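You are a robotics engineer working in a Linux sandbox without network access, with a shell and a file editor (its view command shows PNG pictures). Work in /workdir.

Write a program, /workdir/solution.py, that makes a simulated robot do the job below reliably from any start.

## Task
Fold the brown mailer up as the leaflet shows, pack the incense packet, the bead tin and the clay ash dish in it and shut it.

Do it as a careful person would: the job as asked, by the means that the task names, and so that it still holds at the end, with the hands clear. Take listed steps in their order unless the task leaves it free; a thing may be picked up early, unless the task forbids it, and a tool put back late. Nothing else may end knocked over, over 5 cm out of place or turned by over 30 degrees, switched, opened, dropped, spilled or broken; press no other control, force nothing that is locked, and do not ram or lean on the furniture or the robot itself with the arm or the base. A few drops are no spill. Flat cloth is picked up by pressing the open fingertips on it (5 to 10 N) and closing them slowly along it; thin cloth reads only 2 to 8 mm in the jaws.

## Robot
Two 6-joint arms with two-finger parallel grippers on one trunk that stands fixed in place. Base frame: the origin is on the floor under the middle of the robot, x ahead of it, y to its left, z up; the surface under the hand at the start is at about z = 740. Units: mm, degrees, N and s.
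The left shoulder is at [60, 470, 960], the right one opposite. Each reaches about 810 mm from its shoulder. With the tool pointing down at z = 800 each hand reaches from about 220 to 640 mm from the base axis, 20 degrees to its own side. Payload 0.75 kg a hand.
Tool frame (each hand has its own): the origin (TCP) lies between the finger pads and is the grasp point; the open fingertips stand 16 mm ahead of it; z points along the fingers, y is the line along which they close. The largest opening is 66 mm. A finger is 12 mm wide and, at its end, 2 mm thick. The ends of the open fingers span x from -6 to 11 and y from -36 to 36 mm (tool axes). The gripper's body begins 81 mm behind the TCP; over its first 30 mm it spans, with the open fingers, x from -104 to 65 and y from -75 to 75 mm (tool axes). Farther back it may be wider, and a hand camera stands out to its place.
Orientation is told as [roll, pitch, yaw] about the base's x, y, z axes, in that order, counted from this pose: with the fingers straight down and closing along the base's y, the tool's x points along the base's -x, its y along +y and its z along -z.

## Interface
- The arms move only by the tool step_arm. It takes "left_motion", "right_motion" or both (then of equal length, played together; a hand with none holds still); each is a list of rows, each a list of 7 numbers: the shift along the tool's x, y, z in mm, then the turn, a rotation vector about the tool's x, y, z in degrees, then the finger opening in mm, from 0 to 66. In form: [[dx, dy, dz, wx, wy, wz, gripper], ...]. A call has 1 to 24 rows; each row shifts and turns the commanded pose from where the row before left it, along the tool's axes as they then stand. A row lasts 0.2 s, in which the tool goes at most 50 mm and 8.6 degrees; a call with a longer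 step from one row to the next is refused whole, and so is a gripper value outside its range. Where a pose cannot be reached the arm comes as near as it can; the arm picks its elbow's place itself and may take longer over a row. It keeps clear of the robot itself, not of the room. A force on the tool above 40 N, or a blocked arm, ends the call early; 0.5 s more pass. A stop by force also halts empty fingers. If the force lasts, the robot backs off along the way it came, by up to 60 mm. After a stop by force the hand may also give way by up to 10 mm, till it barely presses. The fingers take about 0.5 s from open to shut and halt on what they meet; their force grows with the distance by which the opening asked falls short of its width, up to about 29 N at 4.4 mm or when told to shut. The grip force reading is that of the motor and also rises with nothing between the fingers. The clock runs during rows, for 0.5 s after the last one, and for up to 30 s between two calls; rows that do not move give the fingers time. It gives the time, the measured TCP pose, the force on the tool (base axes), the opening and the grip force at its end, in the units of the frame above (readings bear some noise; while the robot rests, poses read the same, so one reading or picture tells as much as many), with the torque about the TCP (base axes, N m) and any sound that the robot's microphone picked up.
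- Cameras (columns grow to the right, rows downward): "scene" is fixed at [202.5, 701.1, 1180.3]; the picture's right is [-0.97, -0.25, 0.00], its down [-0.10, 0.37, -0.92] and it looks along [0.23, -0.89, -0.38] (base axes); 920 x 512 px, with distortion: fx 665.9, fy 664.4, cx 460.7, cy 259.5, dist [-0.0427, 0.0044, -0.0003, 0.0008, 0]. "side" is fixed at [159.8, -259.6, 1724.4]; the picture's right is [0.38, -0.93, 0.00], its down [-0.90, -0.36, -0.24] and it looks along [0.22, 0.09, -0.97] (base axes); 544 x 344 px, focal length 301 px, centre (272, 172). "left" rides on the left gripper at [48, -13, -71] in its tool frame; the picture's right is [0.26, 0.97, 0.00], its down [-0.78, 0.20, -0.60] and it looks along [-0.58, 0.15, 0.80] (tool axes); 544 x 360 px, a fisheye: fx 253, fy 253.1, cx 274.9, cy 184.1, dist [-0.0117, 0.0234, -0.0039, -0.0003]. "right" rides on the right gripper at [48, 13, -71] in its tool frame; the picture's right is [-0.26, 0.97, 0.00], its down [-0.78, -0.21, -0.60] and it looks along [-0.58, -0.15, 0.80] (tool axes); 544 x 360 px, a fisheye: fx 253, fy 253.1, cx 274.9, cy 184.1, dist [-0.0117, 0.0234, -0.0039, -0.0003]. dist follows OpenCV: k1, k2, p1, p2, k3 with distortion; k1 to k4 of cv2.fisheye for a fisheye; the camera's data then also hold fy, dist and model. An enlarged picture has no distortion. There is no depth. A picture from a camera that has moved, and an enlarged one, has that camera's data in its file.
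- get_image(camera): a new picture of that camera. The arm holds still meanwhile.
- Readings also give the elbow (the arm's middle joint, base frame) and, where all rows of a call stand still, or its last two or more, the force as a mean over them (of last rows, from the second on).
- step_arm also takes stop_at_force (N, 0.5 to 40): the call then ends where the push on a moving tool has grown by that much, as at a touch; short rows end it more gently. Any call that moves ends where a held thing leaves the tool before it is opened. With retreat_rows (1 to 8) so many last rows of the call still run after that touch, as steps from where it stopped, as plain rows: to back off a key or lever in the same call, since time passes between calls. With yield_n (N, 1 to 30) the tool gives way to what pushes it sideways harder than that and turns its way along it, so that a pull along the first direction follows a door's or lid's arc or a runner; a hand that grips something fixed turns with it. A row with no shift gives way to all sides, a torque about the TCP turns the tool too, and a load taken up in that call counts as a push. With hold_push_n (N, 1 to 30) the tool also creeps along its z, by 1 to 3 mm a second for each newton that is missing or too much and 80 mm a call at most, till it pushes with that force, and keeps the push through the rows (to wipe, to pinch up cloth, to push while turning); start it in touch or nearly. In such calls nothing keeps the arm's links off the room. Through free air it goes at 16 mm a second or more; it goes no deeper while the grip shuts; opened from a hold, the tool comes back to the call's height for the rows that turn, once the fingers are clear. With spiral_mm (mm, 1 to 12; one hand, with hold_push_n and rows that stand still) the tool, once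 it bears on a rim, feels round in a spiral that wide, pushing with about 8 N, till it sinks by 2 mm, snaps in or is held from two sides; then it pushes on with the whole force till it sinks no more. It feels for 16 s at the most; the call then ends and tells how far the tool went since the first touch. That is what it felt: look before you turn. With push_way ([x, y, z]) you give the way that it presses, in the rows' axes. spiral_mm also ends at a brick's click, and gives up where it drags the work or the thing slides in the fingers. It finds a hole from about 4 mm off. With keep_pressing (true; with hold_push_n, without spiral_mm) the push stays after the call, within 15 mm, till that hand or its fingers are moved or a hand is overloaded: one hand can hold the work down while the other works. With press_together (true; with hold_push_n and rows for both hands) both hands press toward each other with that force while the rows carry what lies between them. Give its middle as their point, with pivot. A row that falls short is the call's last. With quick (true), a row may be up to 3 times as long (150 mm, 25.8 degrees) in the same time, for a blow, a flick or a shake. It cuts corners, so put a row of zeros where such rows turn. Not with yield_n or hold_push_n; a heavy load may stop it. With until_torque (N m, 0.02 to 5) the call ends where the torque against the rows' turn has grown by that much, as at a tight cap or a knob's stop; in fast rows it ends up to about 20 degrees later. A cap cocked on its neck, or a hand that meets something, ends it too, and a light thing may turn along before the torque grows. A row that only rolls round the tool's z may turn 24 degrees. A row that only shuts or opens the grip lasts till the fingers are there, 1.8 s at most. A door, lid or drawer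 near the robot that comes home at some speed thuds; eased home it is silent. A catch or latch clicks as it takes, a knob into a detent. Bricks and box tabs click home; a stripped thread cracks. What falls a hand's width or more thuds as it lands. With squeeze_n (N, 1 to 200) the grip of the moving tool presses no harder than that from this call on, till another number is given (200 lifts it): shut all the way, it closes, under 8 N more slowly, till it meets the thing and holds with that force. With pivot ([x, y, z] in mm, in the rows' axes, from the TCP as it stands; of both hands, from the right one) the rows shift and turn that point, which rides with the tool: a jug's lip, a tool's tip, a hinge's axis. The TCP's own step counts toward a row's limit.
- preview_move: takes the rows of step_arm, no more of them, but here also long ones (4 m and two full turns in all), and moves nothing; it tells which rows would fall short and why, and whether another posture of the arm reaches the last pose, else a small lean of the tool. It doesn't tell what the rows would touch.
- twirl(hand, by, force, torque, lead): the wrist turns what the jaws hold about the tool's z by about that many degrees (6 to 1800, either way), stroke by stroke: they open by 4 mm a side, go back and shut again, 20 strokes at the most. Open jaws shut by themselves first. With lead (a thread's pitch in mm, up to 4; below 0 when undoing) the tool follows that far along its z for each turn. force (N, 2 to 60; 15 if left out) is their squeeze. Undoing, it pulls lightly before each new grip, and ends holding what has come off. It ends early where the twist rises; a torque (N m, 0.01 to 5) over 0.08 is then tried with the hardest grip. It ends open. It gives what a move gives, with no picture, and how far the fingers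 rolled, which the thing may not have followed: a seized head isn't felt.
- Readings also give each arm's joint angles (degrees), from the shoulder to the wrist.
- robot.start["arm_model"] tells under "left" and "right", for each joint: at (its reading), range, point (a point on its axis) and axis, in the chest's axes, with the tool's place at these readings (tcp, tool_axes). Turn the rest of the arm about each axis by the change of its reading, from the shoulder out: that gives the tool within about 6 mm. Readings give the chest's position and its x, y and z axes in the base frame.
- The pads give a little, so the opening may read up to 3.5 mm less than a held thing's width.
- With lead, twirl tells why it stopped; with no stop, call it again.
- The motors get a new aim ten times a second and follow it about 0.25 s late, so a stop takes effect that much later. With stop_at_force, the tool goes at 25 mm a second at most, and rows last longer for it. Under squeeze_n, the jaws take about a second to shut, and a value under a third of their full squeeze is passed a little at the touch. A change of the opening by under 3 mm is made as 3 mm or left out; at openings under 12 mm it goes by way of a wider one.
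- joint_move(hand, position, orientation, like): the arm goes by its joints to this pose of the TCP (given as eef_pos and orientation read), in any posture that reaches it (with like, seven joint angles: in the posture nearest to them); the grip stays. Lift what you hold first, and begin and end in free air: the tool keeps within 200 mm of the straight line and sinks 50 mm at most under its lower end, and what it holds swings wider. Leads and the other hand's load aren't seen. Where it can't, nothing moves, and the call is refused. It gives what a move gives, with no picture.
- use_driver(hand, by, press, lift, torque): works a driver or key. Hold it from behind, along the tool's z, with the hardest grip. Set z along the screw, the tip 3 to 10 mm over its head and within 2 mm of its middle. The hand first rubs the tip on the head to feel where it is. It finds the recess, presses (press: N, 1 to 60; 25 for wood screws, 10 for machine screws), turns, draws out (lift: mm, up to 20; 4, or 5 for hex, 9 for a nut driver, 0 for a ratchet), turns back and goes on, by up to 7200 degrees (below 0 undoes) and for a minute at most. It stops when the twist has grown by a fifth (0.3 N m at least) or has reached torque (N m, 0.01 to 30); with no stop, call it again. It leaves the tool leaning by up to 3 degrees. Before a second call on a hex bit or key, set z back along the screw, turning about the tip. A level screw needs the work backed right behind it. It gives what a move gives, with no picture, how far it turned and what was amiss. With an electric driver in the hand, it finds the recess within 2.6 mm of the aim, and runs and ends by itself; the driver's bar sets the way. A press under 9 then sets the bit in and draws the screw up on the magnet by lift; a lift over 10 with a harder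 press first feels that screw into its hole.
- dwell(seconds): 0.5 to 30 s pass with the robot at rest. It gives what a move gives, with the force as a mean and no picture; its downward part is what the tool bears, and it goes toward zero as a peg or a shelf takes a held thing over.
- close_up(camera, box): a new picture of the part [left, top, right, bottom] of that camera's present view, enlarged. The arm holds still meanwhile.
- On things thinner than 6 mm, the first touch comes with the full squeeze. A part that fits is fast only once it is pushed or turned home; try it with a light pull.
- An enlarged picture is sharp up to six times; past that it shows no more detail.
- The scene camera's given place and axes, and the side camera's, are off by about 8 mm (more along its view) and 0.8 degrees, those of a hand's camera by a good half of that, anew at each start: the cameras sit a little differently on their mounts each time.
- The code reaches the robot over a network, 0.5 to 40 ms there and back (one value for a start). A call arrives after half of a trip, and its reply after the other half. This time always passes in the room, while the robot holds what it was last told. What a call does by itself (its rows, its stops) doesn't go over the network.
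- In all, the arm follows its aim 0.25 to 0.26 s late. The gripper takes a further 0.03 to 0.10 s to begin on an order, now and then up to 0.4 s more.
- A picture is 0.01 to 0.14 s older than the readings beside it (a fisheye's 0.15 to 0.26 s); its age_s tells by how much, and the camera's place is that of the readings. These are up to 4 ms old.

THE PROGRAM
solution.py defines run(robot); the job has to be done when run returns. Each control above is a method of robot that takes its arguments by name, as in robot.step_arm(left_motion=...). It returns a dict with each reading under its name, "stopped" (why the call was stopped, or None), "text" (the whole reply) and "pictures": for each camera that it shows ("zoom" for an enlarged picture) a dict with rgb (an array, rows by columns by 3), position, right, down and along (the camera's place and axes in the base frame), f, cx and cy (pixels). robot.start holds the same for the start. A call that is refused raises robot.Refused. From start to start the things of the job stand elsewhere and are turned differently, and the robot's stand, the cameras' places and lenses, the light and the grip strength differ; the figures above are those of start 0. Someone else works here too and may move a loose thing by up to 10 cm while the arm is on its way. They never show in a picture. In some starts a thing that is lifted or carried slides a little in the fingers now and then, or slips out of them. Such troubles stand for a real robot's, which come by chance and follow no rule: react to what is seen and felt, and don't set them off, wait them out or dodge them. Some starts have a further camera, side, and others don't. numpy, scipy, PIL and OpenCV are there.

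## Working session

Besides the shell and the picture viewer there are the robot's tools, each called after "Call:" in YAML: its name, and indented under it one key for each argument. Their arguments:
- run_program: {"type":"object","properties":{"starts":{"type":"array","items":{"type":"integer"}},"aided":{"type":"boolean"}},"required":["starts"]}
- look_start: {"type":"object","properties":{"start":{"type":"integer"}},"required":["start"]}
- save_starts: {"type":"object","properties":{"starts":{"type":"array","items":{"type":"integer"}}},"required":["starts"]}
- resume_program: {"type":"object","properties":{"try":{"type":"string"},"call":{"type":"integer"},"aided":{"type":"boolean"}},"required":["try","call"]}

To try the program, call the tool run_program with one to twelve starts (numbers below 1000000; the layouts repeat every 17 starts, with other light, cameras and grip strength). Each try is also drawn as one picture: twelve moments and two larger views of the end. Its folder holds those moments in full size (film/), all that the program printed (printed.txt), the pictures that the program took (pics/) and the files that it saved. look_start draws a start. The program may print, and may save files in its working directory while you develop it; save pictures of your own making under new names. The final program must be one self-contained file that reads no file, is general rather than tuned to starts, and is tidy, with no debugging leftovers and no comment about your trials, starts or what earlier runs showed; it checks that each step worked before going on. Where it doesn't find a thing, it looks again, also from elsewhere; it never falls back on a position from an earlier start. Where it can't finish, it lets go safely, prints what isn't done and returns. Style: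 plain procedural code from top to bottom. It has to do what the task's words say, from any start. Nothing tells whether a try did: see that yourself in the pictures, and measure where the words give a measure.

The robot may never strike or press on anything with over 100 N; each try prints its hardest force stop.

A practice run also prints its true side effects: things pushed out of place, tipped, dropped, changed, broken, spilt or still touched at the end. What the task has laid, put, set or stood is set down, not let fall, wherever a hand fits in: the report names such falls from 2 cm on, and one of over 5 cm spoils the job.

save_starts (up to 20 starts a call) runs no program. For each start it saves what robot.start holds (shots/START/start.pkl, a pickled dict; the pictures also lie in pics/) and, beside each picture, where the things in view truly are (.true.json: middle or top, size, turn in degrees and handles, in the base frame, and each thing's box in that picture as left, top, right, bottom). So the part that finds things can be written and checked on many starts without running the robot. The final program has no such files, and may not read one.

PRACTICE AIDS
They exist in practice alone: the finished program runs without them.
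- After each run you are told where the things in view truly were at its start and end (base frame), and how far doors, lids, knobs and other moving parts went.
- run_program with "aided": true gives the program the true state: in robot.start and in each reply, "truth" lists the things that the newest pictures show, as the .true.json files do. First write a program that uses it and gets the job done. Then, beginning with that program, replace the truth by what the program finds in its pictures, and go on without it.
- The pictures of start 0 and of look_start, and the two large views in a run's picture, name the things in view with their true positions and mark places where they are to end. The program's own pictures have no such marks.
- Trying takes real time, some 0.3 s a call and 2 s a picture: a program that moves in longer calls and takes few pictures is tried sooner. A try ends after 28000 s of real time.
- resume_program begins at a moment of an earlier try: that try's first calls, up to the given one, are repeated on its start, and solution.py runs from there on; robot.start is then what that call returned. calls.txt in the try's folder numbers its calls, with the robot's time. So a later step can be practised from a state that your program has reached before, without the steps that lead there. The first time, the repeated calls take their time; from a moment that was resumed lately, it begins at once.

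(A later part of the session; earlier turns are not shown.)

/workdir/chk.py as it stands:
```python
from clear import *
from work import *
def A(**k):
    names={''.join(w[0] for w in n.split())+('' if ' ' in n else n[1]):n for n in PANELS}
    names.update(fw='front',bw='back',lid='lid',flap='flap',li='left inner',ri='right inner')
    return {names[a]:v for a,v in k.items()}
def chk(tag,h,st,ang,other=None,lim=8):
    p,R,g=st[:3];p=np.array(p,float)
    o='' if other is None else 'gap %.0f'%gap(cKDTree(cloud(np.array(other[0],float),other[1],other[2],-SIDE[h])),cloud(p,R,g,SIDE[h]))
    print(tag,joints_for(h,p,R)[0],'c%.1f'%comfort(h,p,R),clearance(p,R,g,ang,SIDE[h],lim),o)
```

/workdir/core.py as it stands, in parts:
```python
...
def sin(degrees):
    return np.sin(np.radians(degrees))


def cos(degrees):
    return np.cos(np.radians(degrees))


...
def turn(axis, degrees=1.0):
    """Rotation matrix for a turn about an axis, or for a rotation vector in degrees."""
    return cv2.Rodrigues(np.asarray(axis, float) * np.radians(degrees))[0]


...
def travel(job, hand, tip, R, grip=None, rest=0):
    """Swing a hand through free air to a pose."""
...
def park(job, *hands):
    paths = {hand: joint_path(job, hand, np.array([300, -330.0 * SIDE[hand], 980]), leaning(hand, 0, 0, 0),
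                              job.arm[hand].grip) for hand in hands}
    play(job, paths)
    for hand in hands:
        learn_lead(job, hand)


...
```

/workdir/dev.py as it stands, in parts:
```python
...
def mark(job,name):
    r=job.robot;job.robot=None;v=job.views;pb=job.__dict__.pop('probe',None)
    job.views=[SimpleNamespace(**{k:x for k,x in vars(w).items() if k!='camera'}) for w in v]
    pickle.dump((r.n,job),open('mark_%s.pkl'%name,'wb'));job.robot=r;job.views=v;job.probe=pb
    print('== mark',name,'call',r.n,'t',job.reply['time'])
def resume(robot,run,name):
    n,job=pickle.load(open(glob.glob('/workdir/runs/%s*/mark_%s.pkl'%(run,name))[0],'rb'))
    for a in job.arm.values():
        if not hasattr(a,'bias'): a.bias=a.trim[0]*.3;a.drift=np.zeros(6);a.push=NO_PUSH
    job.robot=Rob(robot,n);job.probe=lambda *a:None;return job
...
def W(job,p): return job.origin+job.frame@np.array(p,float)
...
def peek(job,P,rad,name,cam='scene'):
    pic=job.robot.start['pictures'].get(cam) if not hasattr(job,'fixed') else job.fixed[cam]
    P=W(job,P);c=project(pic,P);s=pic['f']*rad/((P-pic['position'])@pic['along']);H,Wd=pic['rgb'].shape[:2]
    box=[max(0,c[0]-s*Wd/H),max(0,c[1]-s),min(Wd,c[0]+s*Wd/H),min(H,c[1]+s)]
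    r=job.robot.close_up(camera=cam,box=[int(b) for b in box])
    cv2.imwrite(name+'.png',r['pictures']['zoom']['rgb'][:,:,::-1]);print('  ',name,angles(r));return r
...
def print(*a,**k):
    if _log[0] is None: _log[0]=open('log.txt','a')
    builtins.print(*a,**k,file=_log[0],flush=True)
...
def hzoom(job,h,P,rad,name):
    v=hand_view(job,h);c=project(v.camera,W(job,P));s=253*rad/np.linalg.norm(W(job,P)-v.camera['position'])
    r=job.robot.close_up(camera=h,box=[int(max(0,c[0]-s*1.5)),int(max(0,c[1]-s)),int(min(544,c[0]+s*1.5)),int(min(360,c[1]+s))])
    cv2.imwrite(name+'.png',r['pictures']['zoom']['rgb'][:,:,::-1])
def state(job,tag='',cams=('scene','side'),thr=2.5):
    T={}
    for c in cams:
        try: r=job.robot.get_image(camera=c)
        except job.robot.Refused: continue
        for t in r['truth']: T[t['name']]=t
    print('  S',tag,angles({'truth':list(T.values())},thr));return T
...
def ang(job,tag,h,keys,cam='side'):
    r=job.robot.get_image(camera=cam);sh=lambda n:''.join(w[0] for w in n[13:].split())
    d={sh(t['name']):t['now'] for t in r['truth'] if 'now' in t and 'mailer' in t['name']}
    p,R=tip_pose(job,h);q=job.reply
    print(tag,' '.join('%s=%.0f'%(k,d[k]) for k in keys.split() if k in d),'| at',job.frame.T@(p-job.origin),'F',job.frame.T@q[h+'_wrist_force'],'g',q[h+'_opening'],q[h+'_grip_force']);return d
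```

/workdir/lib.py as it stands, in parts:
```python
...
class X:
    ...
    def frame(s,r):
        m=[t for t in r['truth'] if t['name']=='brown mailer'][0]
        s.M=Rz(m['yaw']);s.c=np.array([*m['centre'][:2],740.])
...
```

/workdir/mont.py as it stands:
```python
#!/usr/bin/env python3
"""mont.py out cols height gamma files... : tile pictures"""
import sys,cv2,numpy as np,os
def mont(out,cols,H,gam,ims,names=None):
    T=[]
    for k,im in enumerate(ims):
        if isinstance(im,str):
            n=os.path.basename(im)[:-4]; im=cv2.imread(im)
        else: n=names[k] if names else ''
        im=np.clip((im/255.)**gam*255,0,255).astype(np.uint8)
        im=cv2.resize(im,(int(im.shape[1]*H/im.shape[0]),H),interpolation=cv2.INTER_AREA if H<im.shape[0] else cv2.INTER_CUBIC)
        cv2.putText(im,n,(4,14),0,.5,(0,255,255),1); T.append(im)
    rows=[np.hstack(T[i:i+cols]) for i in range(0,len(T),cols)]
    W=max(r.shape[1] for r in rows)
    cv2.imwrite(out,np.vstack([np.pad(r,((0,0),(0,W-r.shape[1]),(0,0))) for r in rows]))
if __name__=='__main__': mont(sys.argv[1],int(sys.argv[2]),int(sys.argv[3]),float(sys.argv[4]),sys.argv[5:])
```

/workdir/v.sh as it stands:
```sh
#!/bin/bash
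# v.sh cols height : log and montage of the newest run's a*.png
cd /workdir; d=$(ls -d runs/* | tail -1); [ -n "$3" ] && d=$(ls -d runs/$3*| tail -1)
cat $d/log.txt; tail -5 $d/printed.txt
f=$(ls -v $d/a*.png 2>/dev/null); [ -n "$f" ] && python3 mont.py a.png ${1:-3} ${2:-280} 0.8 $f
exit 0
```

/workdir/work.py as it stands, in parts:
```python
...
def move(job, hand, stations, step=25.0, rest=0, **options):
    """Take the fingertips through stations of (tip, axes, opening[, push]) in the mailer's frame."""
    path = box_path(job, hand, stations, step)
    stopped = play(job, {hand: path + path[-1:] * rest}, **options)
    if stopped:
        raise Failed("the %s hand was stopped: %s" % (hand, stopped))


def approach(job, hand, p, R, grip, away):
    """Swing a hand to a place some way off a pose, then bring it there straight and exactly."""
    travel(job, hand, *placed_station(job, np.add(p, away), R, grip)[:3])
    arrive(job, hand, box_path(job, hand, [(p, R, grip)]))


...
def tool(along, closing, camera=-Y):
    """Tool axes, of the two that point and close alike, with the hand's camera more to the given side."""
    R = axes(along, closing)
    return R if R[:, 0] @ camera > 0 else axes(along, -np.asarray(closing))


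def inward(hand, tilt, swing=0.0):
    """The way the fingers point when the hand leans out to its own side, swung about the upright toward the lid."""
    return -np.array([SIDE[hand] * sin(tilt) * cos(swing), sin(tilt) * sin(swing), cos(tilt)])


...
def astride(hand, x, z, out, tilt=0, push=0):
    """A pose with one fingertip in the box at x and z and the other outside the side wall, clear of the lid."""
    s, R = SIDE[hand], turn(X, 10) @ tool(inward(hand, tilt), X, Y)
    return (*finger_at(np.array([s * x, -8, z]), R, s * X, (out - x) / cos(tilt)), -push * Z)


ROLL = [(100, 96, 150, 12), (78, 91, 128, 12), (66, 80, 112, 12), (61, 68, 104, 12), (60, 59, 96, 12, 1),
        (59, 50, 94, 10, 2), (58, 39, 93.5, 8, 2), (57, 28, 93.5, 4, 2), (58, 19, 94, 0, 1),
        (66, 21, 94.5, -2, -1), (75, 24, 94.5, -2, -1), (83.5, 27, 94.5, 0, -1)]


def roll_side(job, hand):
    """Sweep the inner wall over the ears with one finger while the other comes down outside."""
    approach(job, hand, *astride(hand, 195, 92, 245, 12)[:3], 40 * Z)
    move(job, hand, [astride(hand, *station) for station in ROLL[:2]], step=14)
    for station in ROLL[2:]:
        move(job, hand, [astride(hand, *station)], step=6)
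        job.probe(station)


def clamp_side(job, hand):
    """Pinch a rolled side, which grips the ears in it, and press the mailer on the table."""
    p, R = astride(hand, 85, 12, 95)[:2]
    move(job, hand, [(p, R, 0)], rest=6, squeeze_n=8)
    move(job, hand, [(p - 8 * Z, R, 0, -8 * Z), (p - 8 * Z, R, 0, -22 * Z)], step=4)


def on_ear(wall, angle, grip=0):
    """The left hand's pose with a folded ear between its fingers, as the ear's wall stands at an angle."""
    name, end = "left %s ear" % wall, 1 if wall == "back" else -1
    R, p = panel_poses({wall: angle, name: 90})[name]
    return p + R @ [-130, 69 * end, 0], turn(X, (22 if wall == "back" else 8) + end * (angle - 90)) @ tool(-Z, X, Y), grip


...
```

```bash
cd /workdir && python3 - <<'E'
s=open('work.py').read()
a=s.index('ROLL = ');b=s.index('def on_ear')
s=s[:a]+'''ROLL = [(110, 102, 172, 12), (75, 108, 138, 12), (52, 104, 114, 14), (40, 88, 101, 16), (35, 70, 96, 16),
        (39, 53, 94.5, 13), (49, 40, 94, 8), (63, 31, 94, 3), (75, 30, 94, -2, -1), (84, 31, 94.5, -2, -1)]


def roll_side(job, hand):
    """Sweep the inner wall over the ears with one finger while the other comes down outside.

    The fingertip slides toward the crease as it goes, which keeps the tabs up off the floor.
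    """
    approach(job, hand, *astride(hand, 195, 96, 250, 12)[:3], 40 * Z)
    move(job, hand, [astride(hand, *station) for station in ROLL[:2]], step=14)
    for station in ROLL[2:]:
        move(job, hand, [astride(hand, *station)], step=6)
        job.probe(station)


def clamp_side(job, hand):
    """Pinch a rolled side, which grips the ears in it, and wipe it down, which seats its tabs."""
    p, R = astride(hand, 85, 31, 95)[:2]
    move(job, hand, [(p, R, 0)], rest=6, squeeze_n=6)
    job.probe("pinched")
    for z, push in ((4, 6), (10, 12), (18, 14), (27, 20)):
        move(job, hand, [(p - z * Z, R, 0, -push * Z)], step=4)
        job.probe(z)


'''+s[b:]
open('work.py','w').write(s)
E
cat > t1.py <<'E'
from chk import *
ears=dict(lfe=90,lbe=90,rfe=90,rbe=90)
hold=astride('right',85,4,95)
for st in ROLL: chk(st,'left',astride('left',*st),A(fw=91,bw=91,ro=90,rt=60,ri=120,li=14,**ears),hold)
E
python3 t1.py
cat > solution.py <<'E'
import sys; sys.path.insert(0,'/workdir')
from dev import *
def run(robot):
    job=resume(robot,'052_start4','lraised');k=[0]
    job.fixed=pickle.load(open('/workdir/shots/4/start.pkl','rb'))['pictures']
    job.probe=lambda t:ang(job,t,'left','low lwt liw lfe lbe fw bw','scene')
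    roll_side(job,'left')
    mark(job,'lnear')
    clamp_side(job,'left')
    p,R=astride('left',85,8,95)[:2]
    move(job,'left',[(p,R,0),(p,R,30),(p,R,30)],squeeze_n=200);job.probe('open');move(job,'left',[(p-80*R[:,2],R,30)]);park(job,'left');state(job)
    peek(job,[-90,0,40],70,'a2')
E
```

```text
(110, 102, 172, 12) [  45   14  116    3   34 -138] c1.8 [] gap inf
(75, 108, 138, 12) [  49   17  110    1   37 -133] c2.1 [] gap inf
(52, 104, 114, 14) [  50   20  107    2   36 -133] c2.2 [] gap 60
(40, 88, 101, 16) [  51   23  107    5   32 -135] c1.9 [] gap 47
(35, 70, 96, 16) [  51   25  107    5   29 -134] c1.7 ['cam/left wing 7(d86)'] gap 40
(39, 53, 94.5, 13) [  52   28  105    1   31 -130] c1.8 ['f-/left front ear 5(d8)', 'f-/left back ear 6(d8)'] gap 38
(49, 40, 94, 8) [  53   30  103   -5   35 -123] c2.2 ['f-/left front ear 4(d8)', 'f-/left back ear 5(d10)'] gap 30
(63, 31, 94, 3) [  54   32  100  -10   40 -119] c2.5 ['f-/left front ear 3(d8)', 'f-/left back ear 5(d16)'] gap 24
(75, 30, 94, -2, -1) [  55   33   97  -13   46 -116] c2.8 ['f-/left front ear -2(d34)', 'f-/left back ear 4(d16)'] gap 21
(84, 31, 94.5, -2, -1) [  55   33   98  -13   45 -116] c2.8 ['f+/left front ear 5(d8)', 'f+/left back ear 6(d13)', 'f-/left front ear 2(d31)', 'f-/left back ear 5(d13)'] gap 26
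```

Call:
resume_program:
  try: "052_start4"
  call: 310
  aided: true

```text
start 4: the program ran to its end; ended at 563 s after 42 calls; force stops 0; side effects: mailer is still touched; mailer right side is still touched; mailer right inner is still touched; picture: runs/054_start4/film.png
truly, at the start (base frame, mm): brown mailer middle [373.0, -67.0, 741.0], turned -77.0 degrees; incense packet middle [321.0, -357.0, 749.0], turned 145.0 degrees; brown mailer inside top [377.0, -66.0, 743.0], turned -77.0 degrees; bead tin middle [567.0, 291.0, 749.0], turned 32.0 degrees; clay ash dish middle [567.0, -237.0, 748.0], turned -143.0 degrees; brown mailer left outer wall middle [345.0, 55.0, 741.0], turned to -0.0 degrees (shut 90.0, open 0.0); brown mailer left wall top middle [337.0, 89.0, 741.0], turned to 0.0 degrees (shut 90.0, open 0.0); brown mailer left inner wall middle [329.0, 122.0, 741.0], turned to 0.0 degrees (shut 90.0, open 0.0); brown mailer left back ear middle [429.0, 63.0, 741.0], turned to 0.0 degrees (shut 90.0, open 0.0); brown mailer left front ear middle [265.0, 25.0, 741.0], turned to -0.0 degrees (shut 90.0, open 0.0); brown mailer right front ear middle [317.0, -197.0, 741.0], turned to -0.0 degrees (shut 90.0, open 0.0); brown mailer right wall top middle [410.0, -222.0, 741.0], turned to 0.0 degrees (shut 90.0, open 0.0); brown mailer right outer wall middle [402.0, -188.0, 741.0], turned to -0.0 degrees (shut 90.0, open 0.0); brown mailer right inner wall middle [418.0, -256.0, 741.0], turned to 0.0 degrees (shut 90.0, open 0.0); brown mailer back wall middle [457.0, -47.0, 741.0], turned to -0.0 degrees (shut 90.0, open 0.0); brown mailer front wall middle [290.0, -86.0, 741.0], turned to 0.0 degrees (shut 90.0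, open 0.0)
truly, at the end (base frame, mm): brown mailer middle [370.0, 20.0, 741.0], turned -88.0 degrees; incense packet middle [321.0, -357.0, 749.0], turned 145.0 degrees; brown mailer inside top [374.0, 20.0, 743.0], turned -88.0 degrees; bead tin middle [567.0, 291.0, 749.0], turned 32.0 degrees; clay ash dish middle [567.0, -237.0, 748.0], turned -143.0 degrees; brown mailer right outer wall middle [373.0, -73.0, 773.0], turned to 90.4 degrees (shut 90.0, open 0.0); brown mailer right inner wall middle [373.0, -67.0, 777.0], turned to 118.6 degrees (shut 90.0, open 0.0); brown mailer right back ear middle [403.0, -69.0, 771.0], turned to 89.9 degrees (shut 90.0, open 0.0); brown mailer right wall top middle [373.0, -70.0, 806.0], turned to 61.0 degrees (shut 90.0, open 0.0); brown mailer front wall middle [316.0, 18.0, 773.0], turned to 89.8 degrees (shut 90.0, open 0.0); brown mailer back wall middle [424.0, 21.0, 773.0], turned to 90.7 degrees (shut 90.0, open 0.0); brown mailer right lid wing middle [425.0, -84.0, 857.0], turned to 1.3 degrees (shut 90.0, open 0.0); brown mailer lid middle [422.0, 21.0, 857.0], turned to 0.7 degrees (shut 90.0, open 0.0); brown mailer left inner wall middle [368.0, 106.0, 776.0], turned to 109.2 degrees (shut 90.0, open 0.0); brown mailer left front ear middle [337.0, 109.0, 772.0], turned to 89.5 degrees (shut 90.0, open 0.0); brown mailer left outer wall middle [367.0, 113.0, 773.0], turned to 89.9 degrees (shut 90.0, open 0.0)
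truly, parts that move: brown mailer left outer wall turns from 90 (shut) to 0 (open) degrees: -0 at the start, -0 to 90.4 on the way, 89.9 at the end; brown mailer left wall top turns from 90 (shut) to 0 (open) degrees: 0 at the start, 0 to 98.7 on the way, 69.3 at the end; brown mailer left inner wall turns from 90 (shut) to 0 (open) degrees: 0 at the start, 0 to 109.3 on the way, 109.2 at the end; brown mailer left back ear turns from 90 (shut) to 0 (open) degrees: 0 at the start, 0 to 90.2 on the way, 89.5 at the end; brown mailer left front ear turns from 90 (shut) to 0 (open) degrees: -0 at the start, -0 to 90 on the way, 89.5 at the end; brown mailer right front ear turns from 90 (shut) to 0 (open) degrees: -0 at the start, -0 to -0 on the way, -0 at the end; brown mailer right wall top turns from 90 (shut) to 0 (open) degrees: 0 at the start, 0 to 61.1 on the way, 61 at the end; brown mailer right outer wall turns from 90 (shut) to 0 (open) degrees: -0 at the start, -0 to 90.4 on the way, 90.4 at the end
```

```bash
cd /workdir && ./v.sh | cut -c1-200
```

```text
(52, 104, 114, 14) low=90 lwt=21 liw=29 lfe=90 lbe=90 fw=90 | at [-85.2  -5.3  97.7] F [-2.9 -1.4  1. ] g 63.5 0.1
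(40, 88, 101, 16) low=90 lwt=31 liw=39 lfe=90 lbe=90 fw=90 | at [-72.3  -4.6  81.6] F [-3.6 -2.3  2.6] g 63.5 0.1
(35, 70, 96, 16) low=90 lwt=44 liw=45 lfe=90 lbe=90 fw=90 | at [-66.6  -3.9  64. ] F [-2.3 -2.1  3.2] g 63.5 0.2
(39, 53, 94.5, 13) low=90 lwt=58 liw=49 lfe=90 lbe=90 fw=90 bw=91 | at [-67.7  -3.6  49.8] F [-2.4 -2.4  2. ] g 56.7 0.0
(49, 40, 94, 8) low=90 lwt=73 liw=52 lfe=90 lbe=90 fw=90 bw=91 | at [-72.4  -2.5  41.8] F [-3.2 -1.4  2.8] g 43.7 0.8
   [328] STOP stopped in row 3 (left hand): the held thing left the tool; the commanded pose is now the measured one
(63, 31, 94, 3) low=89 lwt=92 liw=53 lfe=89 lbe=90 fw=90 bw=91 | at [-78.5  -2.3  34.3] F [-2.7 -0.8  2.7] g 31.0 1.4
(75, 30, 94, -2, -1) low=90 lwt=99 liw=60 lfe=90 lbe=90 fw=90 bw=91 | at [-82.8  -1.8  34.9] F [-2.2 -0.9  0.3] g 20.5 8.8
(84, 31, 94.5, -2, -1) low=89 lwt=89 liw=75 lfe=89 lbe=89 fw=90 bw=91 | at [-84.9  -2.   37.1] F [ 6.   2.7 -2.9] g 17.4 19.8
== mark lnear call 334 t 545.1
pinched low=89 lwt=89 liw=76 lfe=89 lbe=89 fw=90 bw=91 | at [-85.5  -3.4  35.6] F [ 5.6  3.8 -2.7] g 17.7 5.7
4 low=89 lwt=89 liw=76 lfe=89 lbe=89 fw=90 bw=91 | at [-85.4  -3.4  34.7] F [ 1.9 -0.  12.7] g 17.7 6.6
10 low=89 lwt=89 liw=76 lfe=89 lbe=89 fw=90 bw=91 | at [-84.5  -4.   26.9] F [ 5.3  1.6 13.5] g 20.1 7.1
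18 low=89 lwt=88 liw=76 lfe=89 lbe=89 fw=90 bw=91 | at [-83.7  -4.8  18.7] F [ 6.9  2.3 14.6] g 22.0 7.2
27 low=89 lwt=83 liw=84 lfe=89 lbe=89 fw=90 bw=91 | at [-83.4  -8.6   3.9] F [ 9.8  2.9 11.3] g 23.6 4.7
open low=90 lwt=69 liw=109 lfe=90 lbe=90 fw=90 bw=91 | at [-92.8  -8.7   7.2] F [ 0.6  1.  -1.5] g 30.4 0.2
  S  row=90.4 riw=118.6 rbe=89.9 rwt=61.0 fw=89.8 bw=90.7 liw=109.2 lfe=89.5 low=89.9 [([370.0, 20.0, 741.0], -88.0, 0)]
   a2 row=90.4 riw=118.6 rbe=89.9 rwt=61.0 fw=89.8 bw=90.7 rlw=1.3 l=0.7 liw=109.2 lfe=89.5 low=89.9 [([370.0, 20.0, 741.0], -88.0, 0)]
```

View /workdir/a.png

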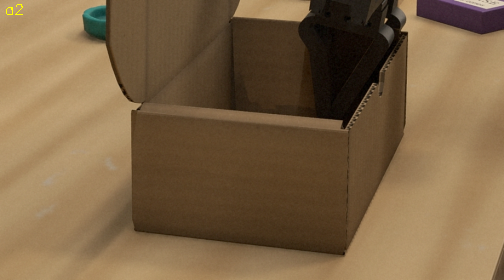

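```bash
cd /workdir && cat runs/054_start4/printed.txt | tail; tail -22 runs/054_start4/calls.txt; ls runs/054_start4 runs/054_start4/film; python3 -c "
import json,glob
f=glob.glob('shots/4/pics/*side.true.json')[0]
d=json.load(open(f))
print([ (t['name'],{k:v for k,v in t.items() if k not in('name','box')}) for t in (d if isinstance(d,list) else d['things'])][:3])"
```

```text
331 543.8 s step_arm
332 543.9 s get_image
333 545.1 s step_arm
334 545.2 s get_image
335 547.2 s step_arm
336 547.2 s get_image
337 548.3 s step_arm
338 548.3 s get_image
339 549.8 s step_arm
340 549.8 s get_image
341 551.5 s step_arm
342 551.6 s get_image
343 553.2 s step_arm
344 553.3 s get_image
345 555.4 s step_arm
346 555.5 s get_image
347 556.8 s step_arm
348 562.2 s step_arm
349 563.0 s step_arm
350 563.0 s get_image
351 563.1 s get_image
352 563.1 s close_up
runs/054_start4:
a2.png
calls.txt
film
film.png
log.txt
mark_lnear.pkl
pics
printed.txt
solution.py
trace.pkl

runs/054_start4/film:
00_521s.png
01_535s.png
02_537s.png
03_539s.png
04_543s.png
05_544s.png
06_547s.png
07_548s.png
08_552s.png
09_553s.png
10_563s.png
11_563s.png
[('brown mailer', {'centre': [373.0, -67.0, 741.0], 'size': [186.0, 108.0, 3.0], 'yaw': -77.0, 'tilt': 0, 'foot_top_z': [740.0, 743.0]}), ('incense packet', {'centre': [321.0, -357.0, 749.0], 'size': [70.0, 44.0, 18.0], 'yaw': 145.0, 'tilt': 0, 'foot_top_z': [740.0, 758.0]}), ('brown mailer inside', {'top': [377.0, -66.0, 743.0], 'size': [142.0, 81.0], 'yaw': -77.0})]
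```

```bash
cd /workdir && python3 - <<'E'
s=open('work.py').read()
a=s.index('ROLL = ');b=s.index('def on_ear')
s=s[:a]+'''ROLL = [(100, 96, 150, 12), (78, 91, 128, 12), (66, 80, 112, 12), (61, 68, 104, 12), (60, 59, 96, 12, 1),
        (59, 50, 94, 10, 2), (57, 39, 93.5, 8, 2), (56, 26, 94, 4, 2), (56, 12, 94, 0, 2), (56, 4, 94, 0, 4)]


def roll_side(job, hand):
    """Sweep the inner wall over the ears with one finger, down to the floor, while the other comes down outside."""
    approach(job, hand, *astride(hand, 195, 92, 245, 12)[:3], 40 * Z)
    move(job, hand, [astride(hand, *station) for station in ROLL[:2]], step=14)
    move(job, hand, [astride(hand, *station) for station in ROLL[2:]], step=6)
    job.probe("down")


def clamp_side(job, hand):
    """Pinch a rolled side shut at its foot, which grips the ears in it."""
    for x in (63, 70, 77, 84):
        move(job, hand, [astride(hand, x, 4, 94.5, 0, 4)], step=3)
        job.probe(x)
    p, R = astride(hand, 85, 4, 95)[:2]
    move(job, hand, [(p, R, 0, -4 * Z)], rest=4)
    job.probe("pinched")


'''+s[b:]
open('work.py','w').write(s)
E
cat > solution.py <<'E'
import sys; sys.path.insert(0,'/workdir')
from dev import *
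def run(robot):
    job=resume(robot,'052_start4','lraised');k=[0]
    job.fixed=pickle.load(open('/workdir/shots/4/start.pkl','rb'))['pictures']
    job.probe=lambda t:ang(job,t,'left','low lwt liw lfe lbe fw bw','scene')
    roll_side(job,'left')
    mark(job,'lnear')
    clamp_side(job,'left')
    mark(job,'lpinch')
    p,R=astride('left',85,4,95)[:2]
    for sq in (10,5,3,2):
        move(job,'left',[(p,R,0,-4*Z)],rest=4,squeeze_n=sq);job.probe(sq)
    move(job,'left',[(p,R,30),(p,R,30)],squeeze_n=200);job.probe('open');move(job,'left',[(p-80*R[:,2],R,30)]);park(job,'left');state(job)
    peek(job,[-90,0,40],70,'a2')
E
```

```text
(no output)
```

Call:
resume_program:
  try: "052_start4"
  call: 310
  aided: true

```text
start 4: the program ran to its end; ended at 560 s after 36 calls; force stops 0; side effects: mailer is still touched; mailer right side is still touched; mailer right inner is still touched; picture: runs/055_start4/film.png
truly, at the start (base frame, mm): brown mailer middle [373.0, -67.0, 741.0], turned -77.0 degrees; incense packet middle [321.0, -357.0, 749.0], turned 145.0 degrees; brown mailer inside top [377.0, -66.0, 743.0], turned -77.0 degrees; bead tin middle [567.0, 291.0, 749.0], turned 32.0 degrees; clay ash dish middle [567.0, -237.0, 748.0], turned -143.0 degrees; brown mailer left outer wall middle [345.0, 55.0, 741.0], turned to -0.0 degrees (shut 90.0, open 0.0); brown mailer left wall top middle [337.0, 89.0, 741.0], turned to 0.0 degrees (shut 90.0, open 0.0); brown mailer left inner wall middle [329.0, 122.0, 741.0], turned to 0.0 degrees (shut 90.0, open 0.0); brown mailer left back ear middle [429.0, 63.0, 741.0], turned to 0.0 degrees (shut 90.0, open 0.0); brown mailer left front ear middle [265.0, 25.0, 741.0],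 turned to -0.0 degrees (shut 90.0, open 0.0); brown mailer right front ear middle [317.0, -197.0, 741.0], turned to -0.0 degrees (shut 90.0, open 0.0); brown mailer right wall top middle [410.0, -222.0, 741.0], turned to 0.0 degrees (shut 90.0, open 0.0); brown mailer right outer wall middle [402.0, -188.0, 741.0], turned to -0.0 degrees (shut 90.0, open 0.0); brown mailer right inner wall middle [418.0, -256.0, 741.0], turned to 0.0 degrees (shut 90.0, open 0.0); brown mailer back wall middle [457.0, -47.0, 741.0], turned to -0.0 degrees (shut 90.0, open 0.0); brown mailer front wall middle [290.0, -86.0, 741.0], turned to 0.0 degrees (shut 90.0, open 0.0)
truly, at the end (base frame, mm): brown mailer middle [370.0, 20.0, 741.0], turned -88.0 degrees; incense packet middle [321.0, -357.0, 749.0], turned 145.0 degrees; brown mailer inside top [374.0, 20.0, 743.0], turned -88.0 degrees; bead tin middle [567.0, 291.0, 749.0], turned 32.0 degrees; clay ash dish middle [567.0, -237.0, 748.0], turned -143.0 degrees; brown mailer right outer wall middle [373.0, -73.0, 773.0], turned to 90.4 degrees (shut 90.0, open 0.0); brown mailer right inner wall middle [373.0, -67.0, 777.0], turned to 118.6 degrees (shut 90.0, open 0.0); brown mailer right back ear middle [403.0, -69.0, 771.0], turned to 89.9 degrees (shut 90.0, open 0.0); brown mailer right wall top middle [373.0, -70.0, 806.0], turned to 61.1 degrees (shut 90.0, open 0.0); brown mailer front wall middle [316.0, 18.0, 773.0], turned to 89.8 degrees (shut 90.0, open 0.0); brown mailer back wall middle [424.0, 22.0, 773.0], turned to 90.7 degrees (shut 90.0, open 0.0); brown mailer right lid wing middle [425.0, -84.0, 857.0], turned to 1.3 degrees (shut 90.0, open 0.0); brown mailer lid middle [422.0, 21.0, 857.0], turned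 to 0.7 degrees (shut 90.0, open 0.0); brown mailer left inner wall middle [368.0, 106.0, 776.0], turned to 109.3 degrees (shut 90.0, open 0.0); brown mailer left front ear middle [338.0, 109.0, 772.0], turned to 89.5 degrees (shut 90.0, open 0.0); brown mailer left outer wall middle [368.0, 113.0, 773.0], turned to 89.9 degrees (shut 90.0, open 0.0)
truly, parts that move: brown mailer left outer wall turns from 90 (shut) to 0 (open) degrees: -0 at the start, -0 to 90.1 on the way, 89.9 at the end; brown mailer left wall top turns from 90 (shut) to 0 (open) degrees: 0 at the start, 0 to 98.7 on the way, 69.3 at the end; brown mailer left inner wall turns from 90 (shut) to 0 (open) degrees: 0 at the start, 0 to 110.6 on the way, 109.3 at the end; brown mailer left back ear turns from 90 (shut) to 0 (open) degrees: 0 at the start, 0 to 89.7 on the way, 89.5 at the end; brown mailer left front ear turns from 90 (shut) to 0 (open) degrees: -0 at the start, -0 to 89.7 on the way, 89.5 at the end; brown mailer right front ear turns from 90 (shut) to 0 (open) degrees: -0 at the start, -0 to -0 on the way, -0 at the end; brown mailer right wall top turns from 90 (shut) to 0 (open) degrees: 0 at the start, 0 to 61.1 on the way, 61.1 at the end; brown mailer right outer wall turns from 90 (shut) to 0 (open) degrees: -0 at the start, -0 to 90.4 on the way, 90.4 at the end
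```

```bash
cd /workdir && ./v.sh | cut -c1-200
```

```text
down low=90 lwt=99 liw=54 lfe=90 lbe=90 fw=90 bw=91 | at [-76.   -5.7   4.6] F [-2.7 -0.9  3.3] g 37.8 1.2
== mark lnear call 319 t 537.3
63 low=89 lwt=98 liw=62 lfe=89 lbe=89 fw=90 bw=91 | at [-79.9  -5.4   4.2] F [2.4 1.9 0.8] g 32.2 0.2
70 low=89 lwt=89 liw=75 lfe=89 lbe=89 fw=90 bw=91 | at [-81.4  -5.4   4.2] F [2.8 1.3 0. ] g 25.4 10.0
   [324] STOP stopped in row 2 (left hand): the held thing left the tool; the commanded pose is now the measured one
77 low=90 lwt=69 liw=109 lfe=90 lbe=90 fw=90 bw=91 | at [-89.5  -5.2   4.5] F [ 1.3  1.1 -0.6] g 17.7 0.0
84 low=90 lwt=69 liw=109 lfe=90 lbe=90 fw=90 bw=91 | at [-89.1  -5.2   4.3] F [3.6 3.  0.2] g 10.8 0.1
pinched low=90 lwt=70 liw=111 lfe=90 lbe=90 fw=90 bw=91 | at [-89.9  -5.2   4.5] F [6.5 2.  0. ] g 8.1 28.9
== mark lpinch call 330 t 544.9
10 low=90 lwt=70 liw=110 lfe=90 lbe=90 fw=90 bw=91 | at [-89.9  -5.5   4.5] F [4.8 1.3 0. ] g 8.7 10.3
5 low=90 lwt=70 liw=110 lfe=90 lbe=90 fw=90 bw=91 | at [-90.   -5.8   4.2] F [5.6 3.7 0. ] g 9.0 6.6
3 low=90 lwt=70 liw=110 lfe=90 lbe=90 fw=90 bw=91 | at [-89.9  -5.9   4.2] F [5.3 2.5 0.6] g 9.0 3.6
2 low=90 lwt=70 liw=110 lfe=90 lbe=90 fw=90 bw=91 | at [-90.   -6.1   4.3] F [5.5 3.  0. ] g 9.0 3.2
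open low=90 lwt=69 liw=109 lfe=90 lbe=90 fw=90 bw=91 | at [-91.5  -6.4   4.5] F [ 1.2  0.3 -2. ] g 30.1 0.0
  S  row=90.4 riw=118.6 rbe=89.9 rwt=61.1 fw=89.8 bw=90.7 liw=109.3 lfe=89.5 low=89.9 [([370.0, 20.0, 741.0], -88.0, 0)]
   a2 row=90.4 riw=118.6 rbe=89.9 rwt=61.1 fw=89.8 bw=90.7 rlw=1.3 l=0.7 liw=109.3 lfe=89.5 low=89.9 [([370.0, 20.0, 741.0], -88.0, 0)]
```

```bash
cd /workdir && cat > solution.py <<'E'
import sys; sys.path.insert(0,'/workdir')
from dev import *
def run(robot):
    job=resume(robot,'055_start4','lpinch');k=[0]
    job.fixed=pickle.load(open('/workdir/shots/4/start.pkl','rb'))['pictures']
    job.probe=lambda t:ang(job,t,'left','low lwt liw lfe lbe fw bw','scene')
    p,R=astride('left',85,4,95)[:2]
    move(job,'left',[(p,R,40),(p,R,40)]);move(job,'left',[(p-85*R[:,2],R,40)]);state(job)
    R=turn(X,25)@tool(-Z,Y,X);p=np.array([-89.7,-3,68])
    approach(job,'left',p+4*Z,R,0,30*Z)
    peek(job,[-90,0,60],30,'a1')
    for f in (2,5,10,15,20,26):
        move(job,'left',[(p,R,0,-f*Z)],step=3,rest=1);job.probe(f)
    print(job.reply['text'])
    peek(job,[-90,0,60],30,'a2')
    move(job,'left',[(p+30*Z,R,0)]);state(job)
    peek(job,[-90,0,60],30,'a3')
    park(job,'left')
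    peek(job,[-80,0,10],50,'a4','side')
    mark(job,'lpressed')
E
```

```text
(no output)
```

Call:
resume_program:
  try: "055_start4"
  call: 330
  aided: true

```text
start 4: the program ran to its end; ended at 572 s after 30 calls; force stops 0; side effects: mailer is still touched; mailer right side is still touched; mailer right inner is still touched; picture: runs/056_start4/film.png
truly, at the start (base frame, mm): brown mailer middle [373.0, -67.0, 741.0], turned -77.0 degrees; incense packet middle [321.0, -357.0, 749.0], turned 145.0 degrees; brown mailer inside top [377.0, -66.0, 743.0], turned -77.0 degrees; bead tin middle [567.0, 291.0, 749.0], turned 32.0 degrees; clay ash dish middle [567.0, -237.0, 748.0], turned -143.0 degrees; brown mailer left outer wall middle [345.0, 55.0, 741.0], turned to -0.0 degrees (shut 90.0, open 0.0); brown mailer left wall top middle [337.0, 89.0, 741.0], turned to 0.0 degrees (shut 90.0, open 0.0); brown mailer left inner wall middle [329.0, 122.0, 741.0], turned to 0.0 degrees (shut 90.0, open 0.0); brown mailer left back ear middle [429.0, 63.0, 741.0], turned to 0.0 degrees (shut 90.0, open 0.0); brown mailer left front ear middle [265.0, 25.0, 741.0], turned to -0.0 degrees (shut 90.0, open 0.0); brown mailer right front ear middle [317.0, -197.0, 741.0], turned to -0.0 degrees (shut 90.0, open 0.0); brown mailer right wall top middle [410.0, -222.0, 741.0], turned to 0.0 degrees (shut 90.0, open 0.0); brown mailer right outer wall middle [402.0, -188.0, 741.0], turned to -0.0 degrees (shut 90.0, open 0.0); brown mailer right inner wall middle [418.0, -256.0, 741.0], turned to 0.0 degrees (shut 90.0, open 0.0); brown mailer back wall middle [457.0, -47.0, 741.0], turned to -0.0 degrees (shut 90.0, open 0.0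); brown mailer front wall middle [290.0, -86.0, 741.0], turned to 0.0 degrees (shut 90.0, open 0.0)
truly, at the end (base frame, mm): brown mailer middle [371.0, 20.0, 741.0], turned -89.0 degrees; incense packet middle [321.0, -357.0, 749.0], turned 145.0 degrees; brown mailer inside top [375.0, 20.0, 743.0], turned -89.0 degrees; bead tin middle [567.0, 291.0, 749.0], turned 32.0 degrees; clay ash dish middle [567.0, -237.0, 748.0], turned -143.0 degrees; brown mailer right outer wall middle [373.0, -73.0, 773.0], turned to 90.4 degrees (shut 90.0, open 0.0); brown mailer right inner wall middle [373.0, -67.0, 777.0], turned to 118.6 degrees (shut 90.0, open 0.0); brown mailer right back ear middle [403.0, -69.0, 771.0], turned to 89.9 degrees (shut 90.0, open 0.0); brown mailer right wall top middle [373.0, -70.0, 806.0], turned to 61.1 degrees (shut 90.0, open 0.0); brown mailer front wall middle [317.0, 18.0, 773.0], turned to 89.8 degrees (shut 90.0, open 0.0); brown mailer back wall middle [424.0, 21.0, 773.0], turned to 90.7 degrees (shut 90.0, open 0.0); brown mailer right lid wing middle [425.0, -84.0, 857.0], turned to 1.3 degrees (shut 90.0, open 0.0); brown mailer lid middle [423.0, 21.0, 857.0], turned to 0.7 degrees (shut 90.0, open 0.0); brown mailer left inner wall middle [369.0, 106.0, 776.0], turned to 108.9 degrees (shut 90.0, open 0.0); brown mailer left front ear middle [338.0, 109.0, 772.0], turned to 89.5 degrees (shut 90.0, open 0.0); brown mailer left outer wall middle [368.0, 113.0, 773.0], turned to 89.9 degrees (shut 90.0, open 0.0)
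truly, parts that move: brown mailer left outer wall turns from 90 (shut) to 0 (open) degrees: -0 at the start, -0 to 90.4 on the way, 89.9 at the end; brown mailer left wall top turns from 90 (shut) to 0 (open) degrees: 0 at the start, 0 to 98.7 on the way, 69.4 at the end; brown mailer left inner wall turns from 90 (shut) to 0 (open) degrees: 0 at the start, 0 to 110.6 on the way, 108.9 at the end; brown mailer left back ear turns from 90 (shut) to 0 (open) degrees: 0 at the start, 0 to 90 on the way, 89.5 at the end; brown mailer left front ear turns from 90 (shut) to 0 (open) degrees: -0 at the start, -0 to 90 on the way, 89.5 at the end; brown mailer right front ear turns from 90 (shut) to 0 (open) degrees: -0 at the start, -0 to -0 on the way, -0 at the end; brown mailer right wall top turns from 90 (shut) to 0 (open) degrees: 0 at the start, 0 to 61.1 on the way, 61.1 at the end; brown mailer right outer wall turns from 90 (shut) to 0 (open) degrees: -0 at the start, -0 to 90.4 on the way, 90.4 at the end
```

```bash
cd /workdir && ./v.sh 2 300 | cut -c1-200
```

```text
  S  row=90.4 riw=118.6 rbe=89.9 lwt=69.4 rwt=61.0 lfe=89.5 liw=109.2 low=89.9 lbe=89.5 fw=89.9 [([371.0, 20.0, 741.0], -88.0, 0)]
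   a1 row=90.4 riw=118.6 lwt=69.4 rbe=89.9 rwt=61.0 liw=109.0 low=89.9 lfe=89.5 lbe=89.5 fw=89.8 [([371.0, 20.0, 741.0], -88.0, 0)]
2 low=90 lwt=69 liw=109 lfe=90 lbe=90 fw=90 | at [-90.8  -3.7  68.9] F [-2.1 -2.3  6.8] g 0.0 21.5
5 low=90 lwt=69 liw=110 lfe=90 lbe=90 fw=90 | at [-90.5  -3.5  68.8] F [-2.2 -0.5  7.8] g 0.0 22.0
10 low=90 lwt=69 liw=110 lfe=90 lbe=90 fw=90 | at [-90.5  -3.3  68.6] F [-2.1 -1.8 15.5] g 0.0 21.8
15 low=90 lwt=69 liw=110 lfe=90 lbe=90 fw=90 | at [-90.6  -3.3  68.6] F [-2.9 -1.6 17.5] g 0.0 21.7
20 low=90 lwt=69 liw=109 lfe=90 lbe=90 fw=90 | at [-90.9  -3.2  68.6] F [-2.   0.1 22.7] g 0.0 21.6
26 low=90 lwt=69 liw=109 lfe=90 lbe=90 fw=90 | at [-91.3  -3.2  68.4] F [-2.4 -0.6 28. ] g 0.0 21.3
time: 566.2
left_eef_pos: [357.3, 127.0, 818.8]
left_orientation: [-22.6, -0.5, 94.0]
left_wrist_force: [-0.7, 2.4, 28.0]
left_wrist_torque: [-0.11, -0.29, 0.01]
left_opening: 0.0
left_grip_force: 21.3
left_joint angles: [57.7, 26.8, 0.0, 104.4, -30.5, 42.3, 173.2]
left_elbow: [161.0, 311.1, 1200.9]
right_eef_pos: [357.0, -68.9, 759.4]
right_orientation: [-1.3, 10.4, -178.5]
right_wrist_force: [1.7, 1.6, 22.1]
right_wrist_torque: [0.05, -0.01, 0.02]
right_opening: 8.7
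right_grip_force: 9.8
right_joint angles: [56.6, 41.2, 0.0, 88.2, -11.3, 44.0, -117.4]
right_elbow: [194.0, -268.0, 1146.2]
left joints allow a turn about the tool's z of: [340.0, 0.0]
chest position: [-0.6, -0.0, 960.0]
chest axes: [[1.0, 0.0, 0.0006], [0.0, 1.0, 0.0], [-0.0006, 0.0, 1.0]]
   a2 row=90.4 lwt=69.4 riw=118.6 rbe=89.9 liw=109.0 rwt=61.0 low=90.0 lfe=89.6 lbe=89.6 fw=89.8 [([371.0, 20.0, 741.0], -89.0, 0)]
  S  row=90.4 riw=118.6 rbe=89.9 lwt=69.4 rwt=61.1 liw=108.9 low=89.9 lfe=89.5 lbe=89.5 fw=89.8 [([371.0, 20.0, 741.0], -89.0, 0)]
   a3 row=90.4 riw=118.6 rbe=89.9 lwt=69.4 rwt=61.1 liw=108.9 low=89.9 lfe=89.5 lbe=89.5 fw=89.8 [([371.0, 20.0, 741.0], -89.0, 0)]
   a4 row=90.4 riw=118.6 rbe=89.9 rwt=61.1 fw=89.8 bw=90.7 rlw=1.3 l=0.7 liw=108.9 lfe=89.5 low=89.9 [([371.0, 20.0, 741.0], -89.0, 0)]
== mark lpressed call 360 t 572.0
```

View /workdir/a.png

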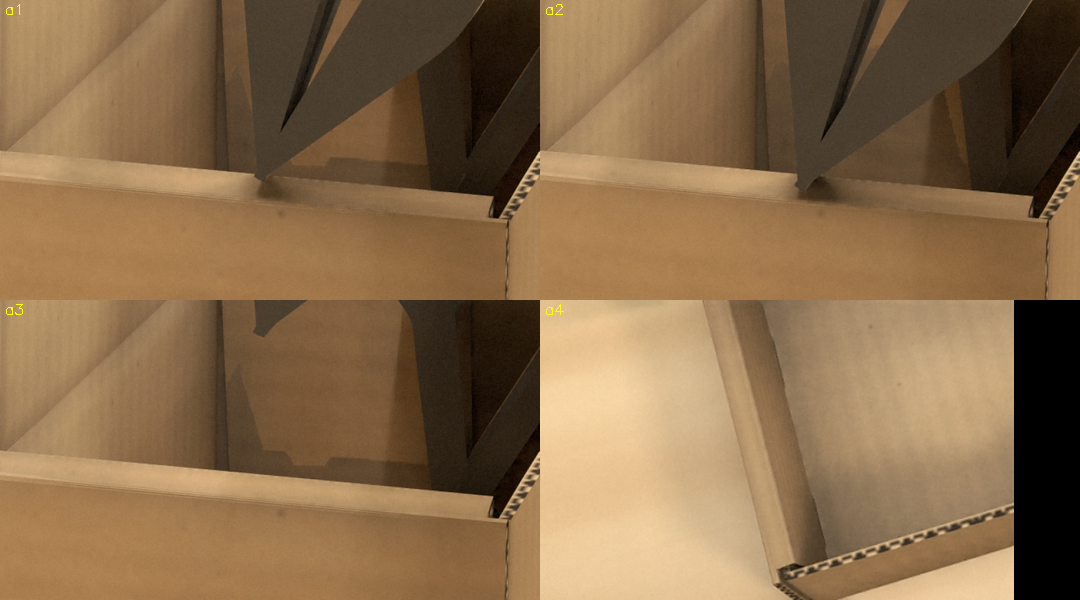

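```bash
cd /workdir && grep -il "sound\|click\|thud" runs/*/log.txt runs/*/printed.txt | head; cat > solution.py <<'E'
import sys; sys.path.insert(0,'/workdir')
from dev import *
def run(robot):
    job=resume(robot,'055_start4','lnear');k=[0]
    job.fixed=pickle.load(open('/workdir/shots/4/start.pkl','rb'))['pictures']
    def pr(t):
        r=job.robot.get_image(camera='scene');sh=lambda n:''.join(w[0] for w in n[13:].split())
        d={sh(t['name']):t['now'] for t in r['truth'] if 'now' in t and 'mailer' in t['name']}
        o,t_,i=d['low'],d['lwt'],d['liw'];x=93.2+63*cos(o)+7*cos(o+t_)+63.6*cos(o+t_+i);z=1.45+63*sin(o)+7*sin(o+t_)+63.6*sin(o+t_+i)
        print(t,o,t_,i,'tab %.2f %.2f'%(x,z),job.reply['left_opening'],job.reply['left_grip_force'],[k for k in job.reply if 'left' not in k and 'right' not in k] if t==62 else '',[l for l in job.reply['text'].split('\n') if not l.startswith(('left','right','chest','time'))])
    for x in (62,65,68,71,74,77,80,83,86):
        move(job,'left',[astride('left',x,4,94.5,0,4)],step=3,rest=1);pr(x)
        if x in (68,80):
            peek(job,[-84,0,5],45,'a%d'%x,'side')
    p,R=astride('left',85,4,95)[:2]
    move(job,'left',[(p,R,40),(p,R,40)]);move(job,'left',[(p-85*R[:,2],R,40)]);pr('open')
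    R=tool(inward('left',-25),X,Y);travel(job,'left',W(job,[-70,-20,110]),job.frame@tool(inward('left',0),Y,X),66,rest=2)
    hzoom(job,'left',[-84,0,3],45,'a90')
E
```

```text
(no output)
```

Call:
resume_program:
  try: "055_start4"
  call: 319
  aided: true

```text
start 4: the program ran to its end; ended at 567 s after 31 calls; force stops 0; side effects: mailer is still touched; mailer right side is still touched; mailer right inner is still touched; picture: runs/057_start4/film.png
truly, at the start (base frame, mm): brown mailer middle [373.0, -67.0, 741.0], turned -77.0 degrees; incense packet middle [321.0, -357.0, 749.0], turned 145.0 degrees; brown mailer inside top [377.0, -66.0, 743.0], turned -77.0 degrees; bead tin middle [567.0, 291.0, 749.0], turned 32.0 degrees; clay ash dish middle [567.0, -237.0, 748.0], turned -143.0 degrees; brown mailer left outer wall middle [345.0, 55.0, 741.0], turned to -0.0 degrees (shut 90.0, open 0.0); brown mailer left wall top middle [337.0, 89.0, 741.0], turned to 0.0 degrees (shut 90.0, open 0.0); brown mailer left inner wall middle [329.0, 122.0, 741.0], turned to 0.0 degrees (shut 90.0, open 0.0); brown mailer left back ear middle [429.0, 63.0, 741.0], turned to 0.0 degrees (shut 90.0, open 0.0); brown mailer left front ear middle [265.0, 25.0, 741.0], turned to -0.0 degrees (shut 90.0, open 0.0); brown mailer right front ear middle [317.0, -197.0, 741.0], turned to -0.0 degrees (shut 90.0, open 0.0); brown mailer right wall top middle [410.0, -222.0, 741.0], turned to 0.0 degrees (shut 90.0, open 0.0); brown mailer right outer wall middle [402.0, -188.0, 741.0], turned to -0.0 degrees (shut 90.0, open 0.0); brown mailer right inner wall middle [418.0, -256.0, 741.0], turned to 0.0 degrees (shut 90.0, open 0.0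); brown mailer back wall middle [457.0, -47.0, 741.0], turned to -0.0 degrees (shut 90.0, open 0.0); brown mailer front wall middle [290.0, -86.0, 741.0], turned to 0.0 degrees (shut 90.0, open 0.0)
truly, at the end (base frame, mm): brown mailer middle [371.0, 20.0, 741.0], turned -88.0 degrees; incense packet middle [321.0, -357.0, 749.0], turned 145.0 degrees; brown mailer inside top [375.0, 20.0, 743.0], turned -88.0 degrees; bead tin middle [567.0, 291.0, 749.0], turned 32.0 degrees; clay ash dish middle [567.0, -237.0, 748.0], turned -143.0 degrees; brown mailer right outer wall middle [373.0, -73.0, 773.0], turned to 90.4 degrees (shut 90.0, open 0.0); brown mailer right inner wall middle [373.0, -67.0, 777.0], turned to 118.7 degrees (shut 90.0, open 0.0); brown mailer right back ear middle [403.0, -69.0, 771.0], turned to 89.9 degrees (shut 90.0, open 0.0); brown mailer right wall top middle [373.0, -70.0, 806.0], turned to 61.0 degrees (shut 90.0, open 0.0); brown mailer left wall top middle [368.0, 110.0, 806.0], turned to 69.3 degrees (shut 90.0, open 0.0); brown mailer left lid wing middle [422.0, 127.0, 857.0], turned to -0.1 degrees (shut 90.0, open 0.0); brown mailer left inner wall middle [368.0, 106.0, 776.0], turned to 109.4 degrees (shut 90.0, open 0.0); brown mailer left front ear middle [338.0, 109.0, 772.0], turned to 89.5 degrees (shut 90.0, open 0.0); brown mailer left outer wall middle [368.0, 113.0, 773.0], turned to 89.9 degrees (shut 90.0, open 0.0); brown mailer front wall middle [317.0, 19.0, 773.0], turned to 89.8 degrees (shut 90.0, open 0.0); brown mailer lid middle [425.0, 22.0, 857.0], turned to -1.5 degrees (shut 90.0, open 0.0)
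truly, parts that move: brown mailer left outer wall turns from 90 (shut) to 0 (open) degrees: -0 at the start, -0 to 90.1 on the way, 89.9 at the end; brown mailer left wall top turns from 90 (shut) to 0 (open) degrees: 0 at the start, 0 to 98.7 on the way, 69.3 at the end; brown mailer left inner wall turns from 90 (shut) to 0 (open) degrees: 0 at the start, 0 to 109.9 on the way, 109.4 at the end; brown mailer left back ear turns from 90 (shut) to 0 (open) degrees: 0 at the start, 0 to 89.7 on the way, 89.5 at the end; brown mailer left front ear turns from 90 (shut) to 0 (open) degrees: -0 at the start, -0 to 89.7 on the way, 89.5 at the end; brown mailer right front ear turns from 90 (shut) to 0 (open) degrees: -0 at the start, -0 to -0 on the way, -0 at the end; brown mailer right wall top turns from 90 (shut) to 0 (open) degrees: 0 at the start, 0 to 61.1 on the way, 61 at the end; brown mailer right outer wall turns from 90 (shut) to 0 (open) degrees: -0 at the start, -0 to 90.4 on the way, 90.4 at the end
```

```bash
cd /workdir && ./v.sh 2 340 | cut -c1-250
```

```text
   [320] STOP stopped in row 3 (left hand): the held thing left the tool; the commanded pose is now the measured one
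62 89.9 98.2 59.6 tab 62.25 4.62 33.8 0.1 ['stopped', 'text', 'time', 'chest position', 'chest axes', 'truth', 'pictures'] []
65 88.9 86.7 76.3 tab 67.67 4.52 29.8 0.1  []
68 89.0 88.7 75.3 tab 68.71 3.90 27.0 0.0  []
   a68 row=90.4 liw=75.3 lfe=89.4 low=89.0 riw=118.6 lbe=89.4 lwt=88.7 rwt=61.0 fw=89.9 bw=90.8 rlw=1.3 [([371.0, 20.0, 741.0], -88.0, 0)]
71 89.0 87.7 77.2 tab 69.67 3.74 25.1 5.7  []
   [330] STOP stopped in row 2 (left hand): the held thing left the tool; the commanded pose is now the measured one
74 89.1 77.4 92.4 tab 75.14 3.67 19.8 5.0  []
   [333] STOP stopped in row 2 (left hand): the held thing left the tool; the commanded pose is now the measured one
77 89.3 73.7 98.5 tab 77.87 3.59 17.7 1.9  []
80 89.5 71.6 102.3 tab 79.82 3.54 15.5 5.2  []
   a80 row=90.4 low=89.5 lfe=89.5 liw=102.3 riw=118.7 lbe=89.5 lwt=71.5 rwt=60.9 fw=89.9 bw=90.7 rlw=1.3 [([371.0, 20.0, 742.0], -88.0, 0)]
83 89.8 69.6 107.5 tab 83.43 3.41 12.1 2.6  []
   [341] STOP stopped in row 2 (left hand): the held thing left the tool; the commanded pose is now the measured one
86 90.0 70.2 109.9 tab 86.72 3.22 8.1 29.0  []
open 89.9 69.3 109.5 tab 85.32 3.35 40.3 0.1  []
```

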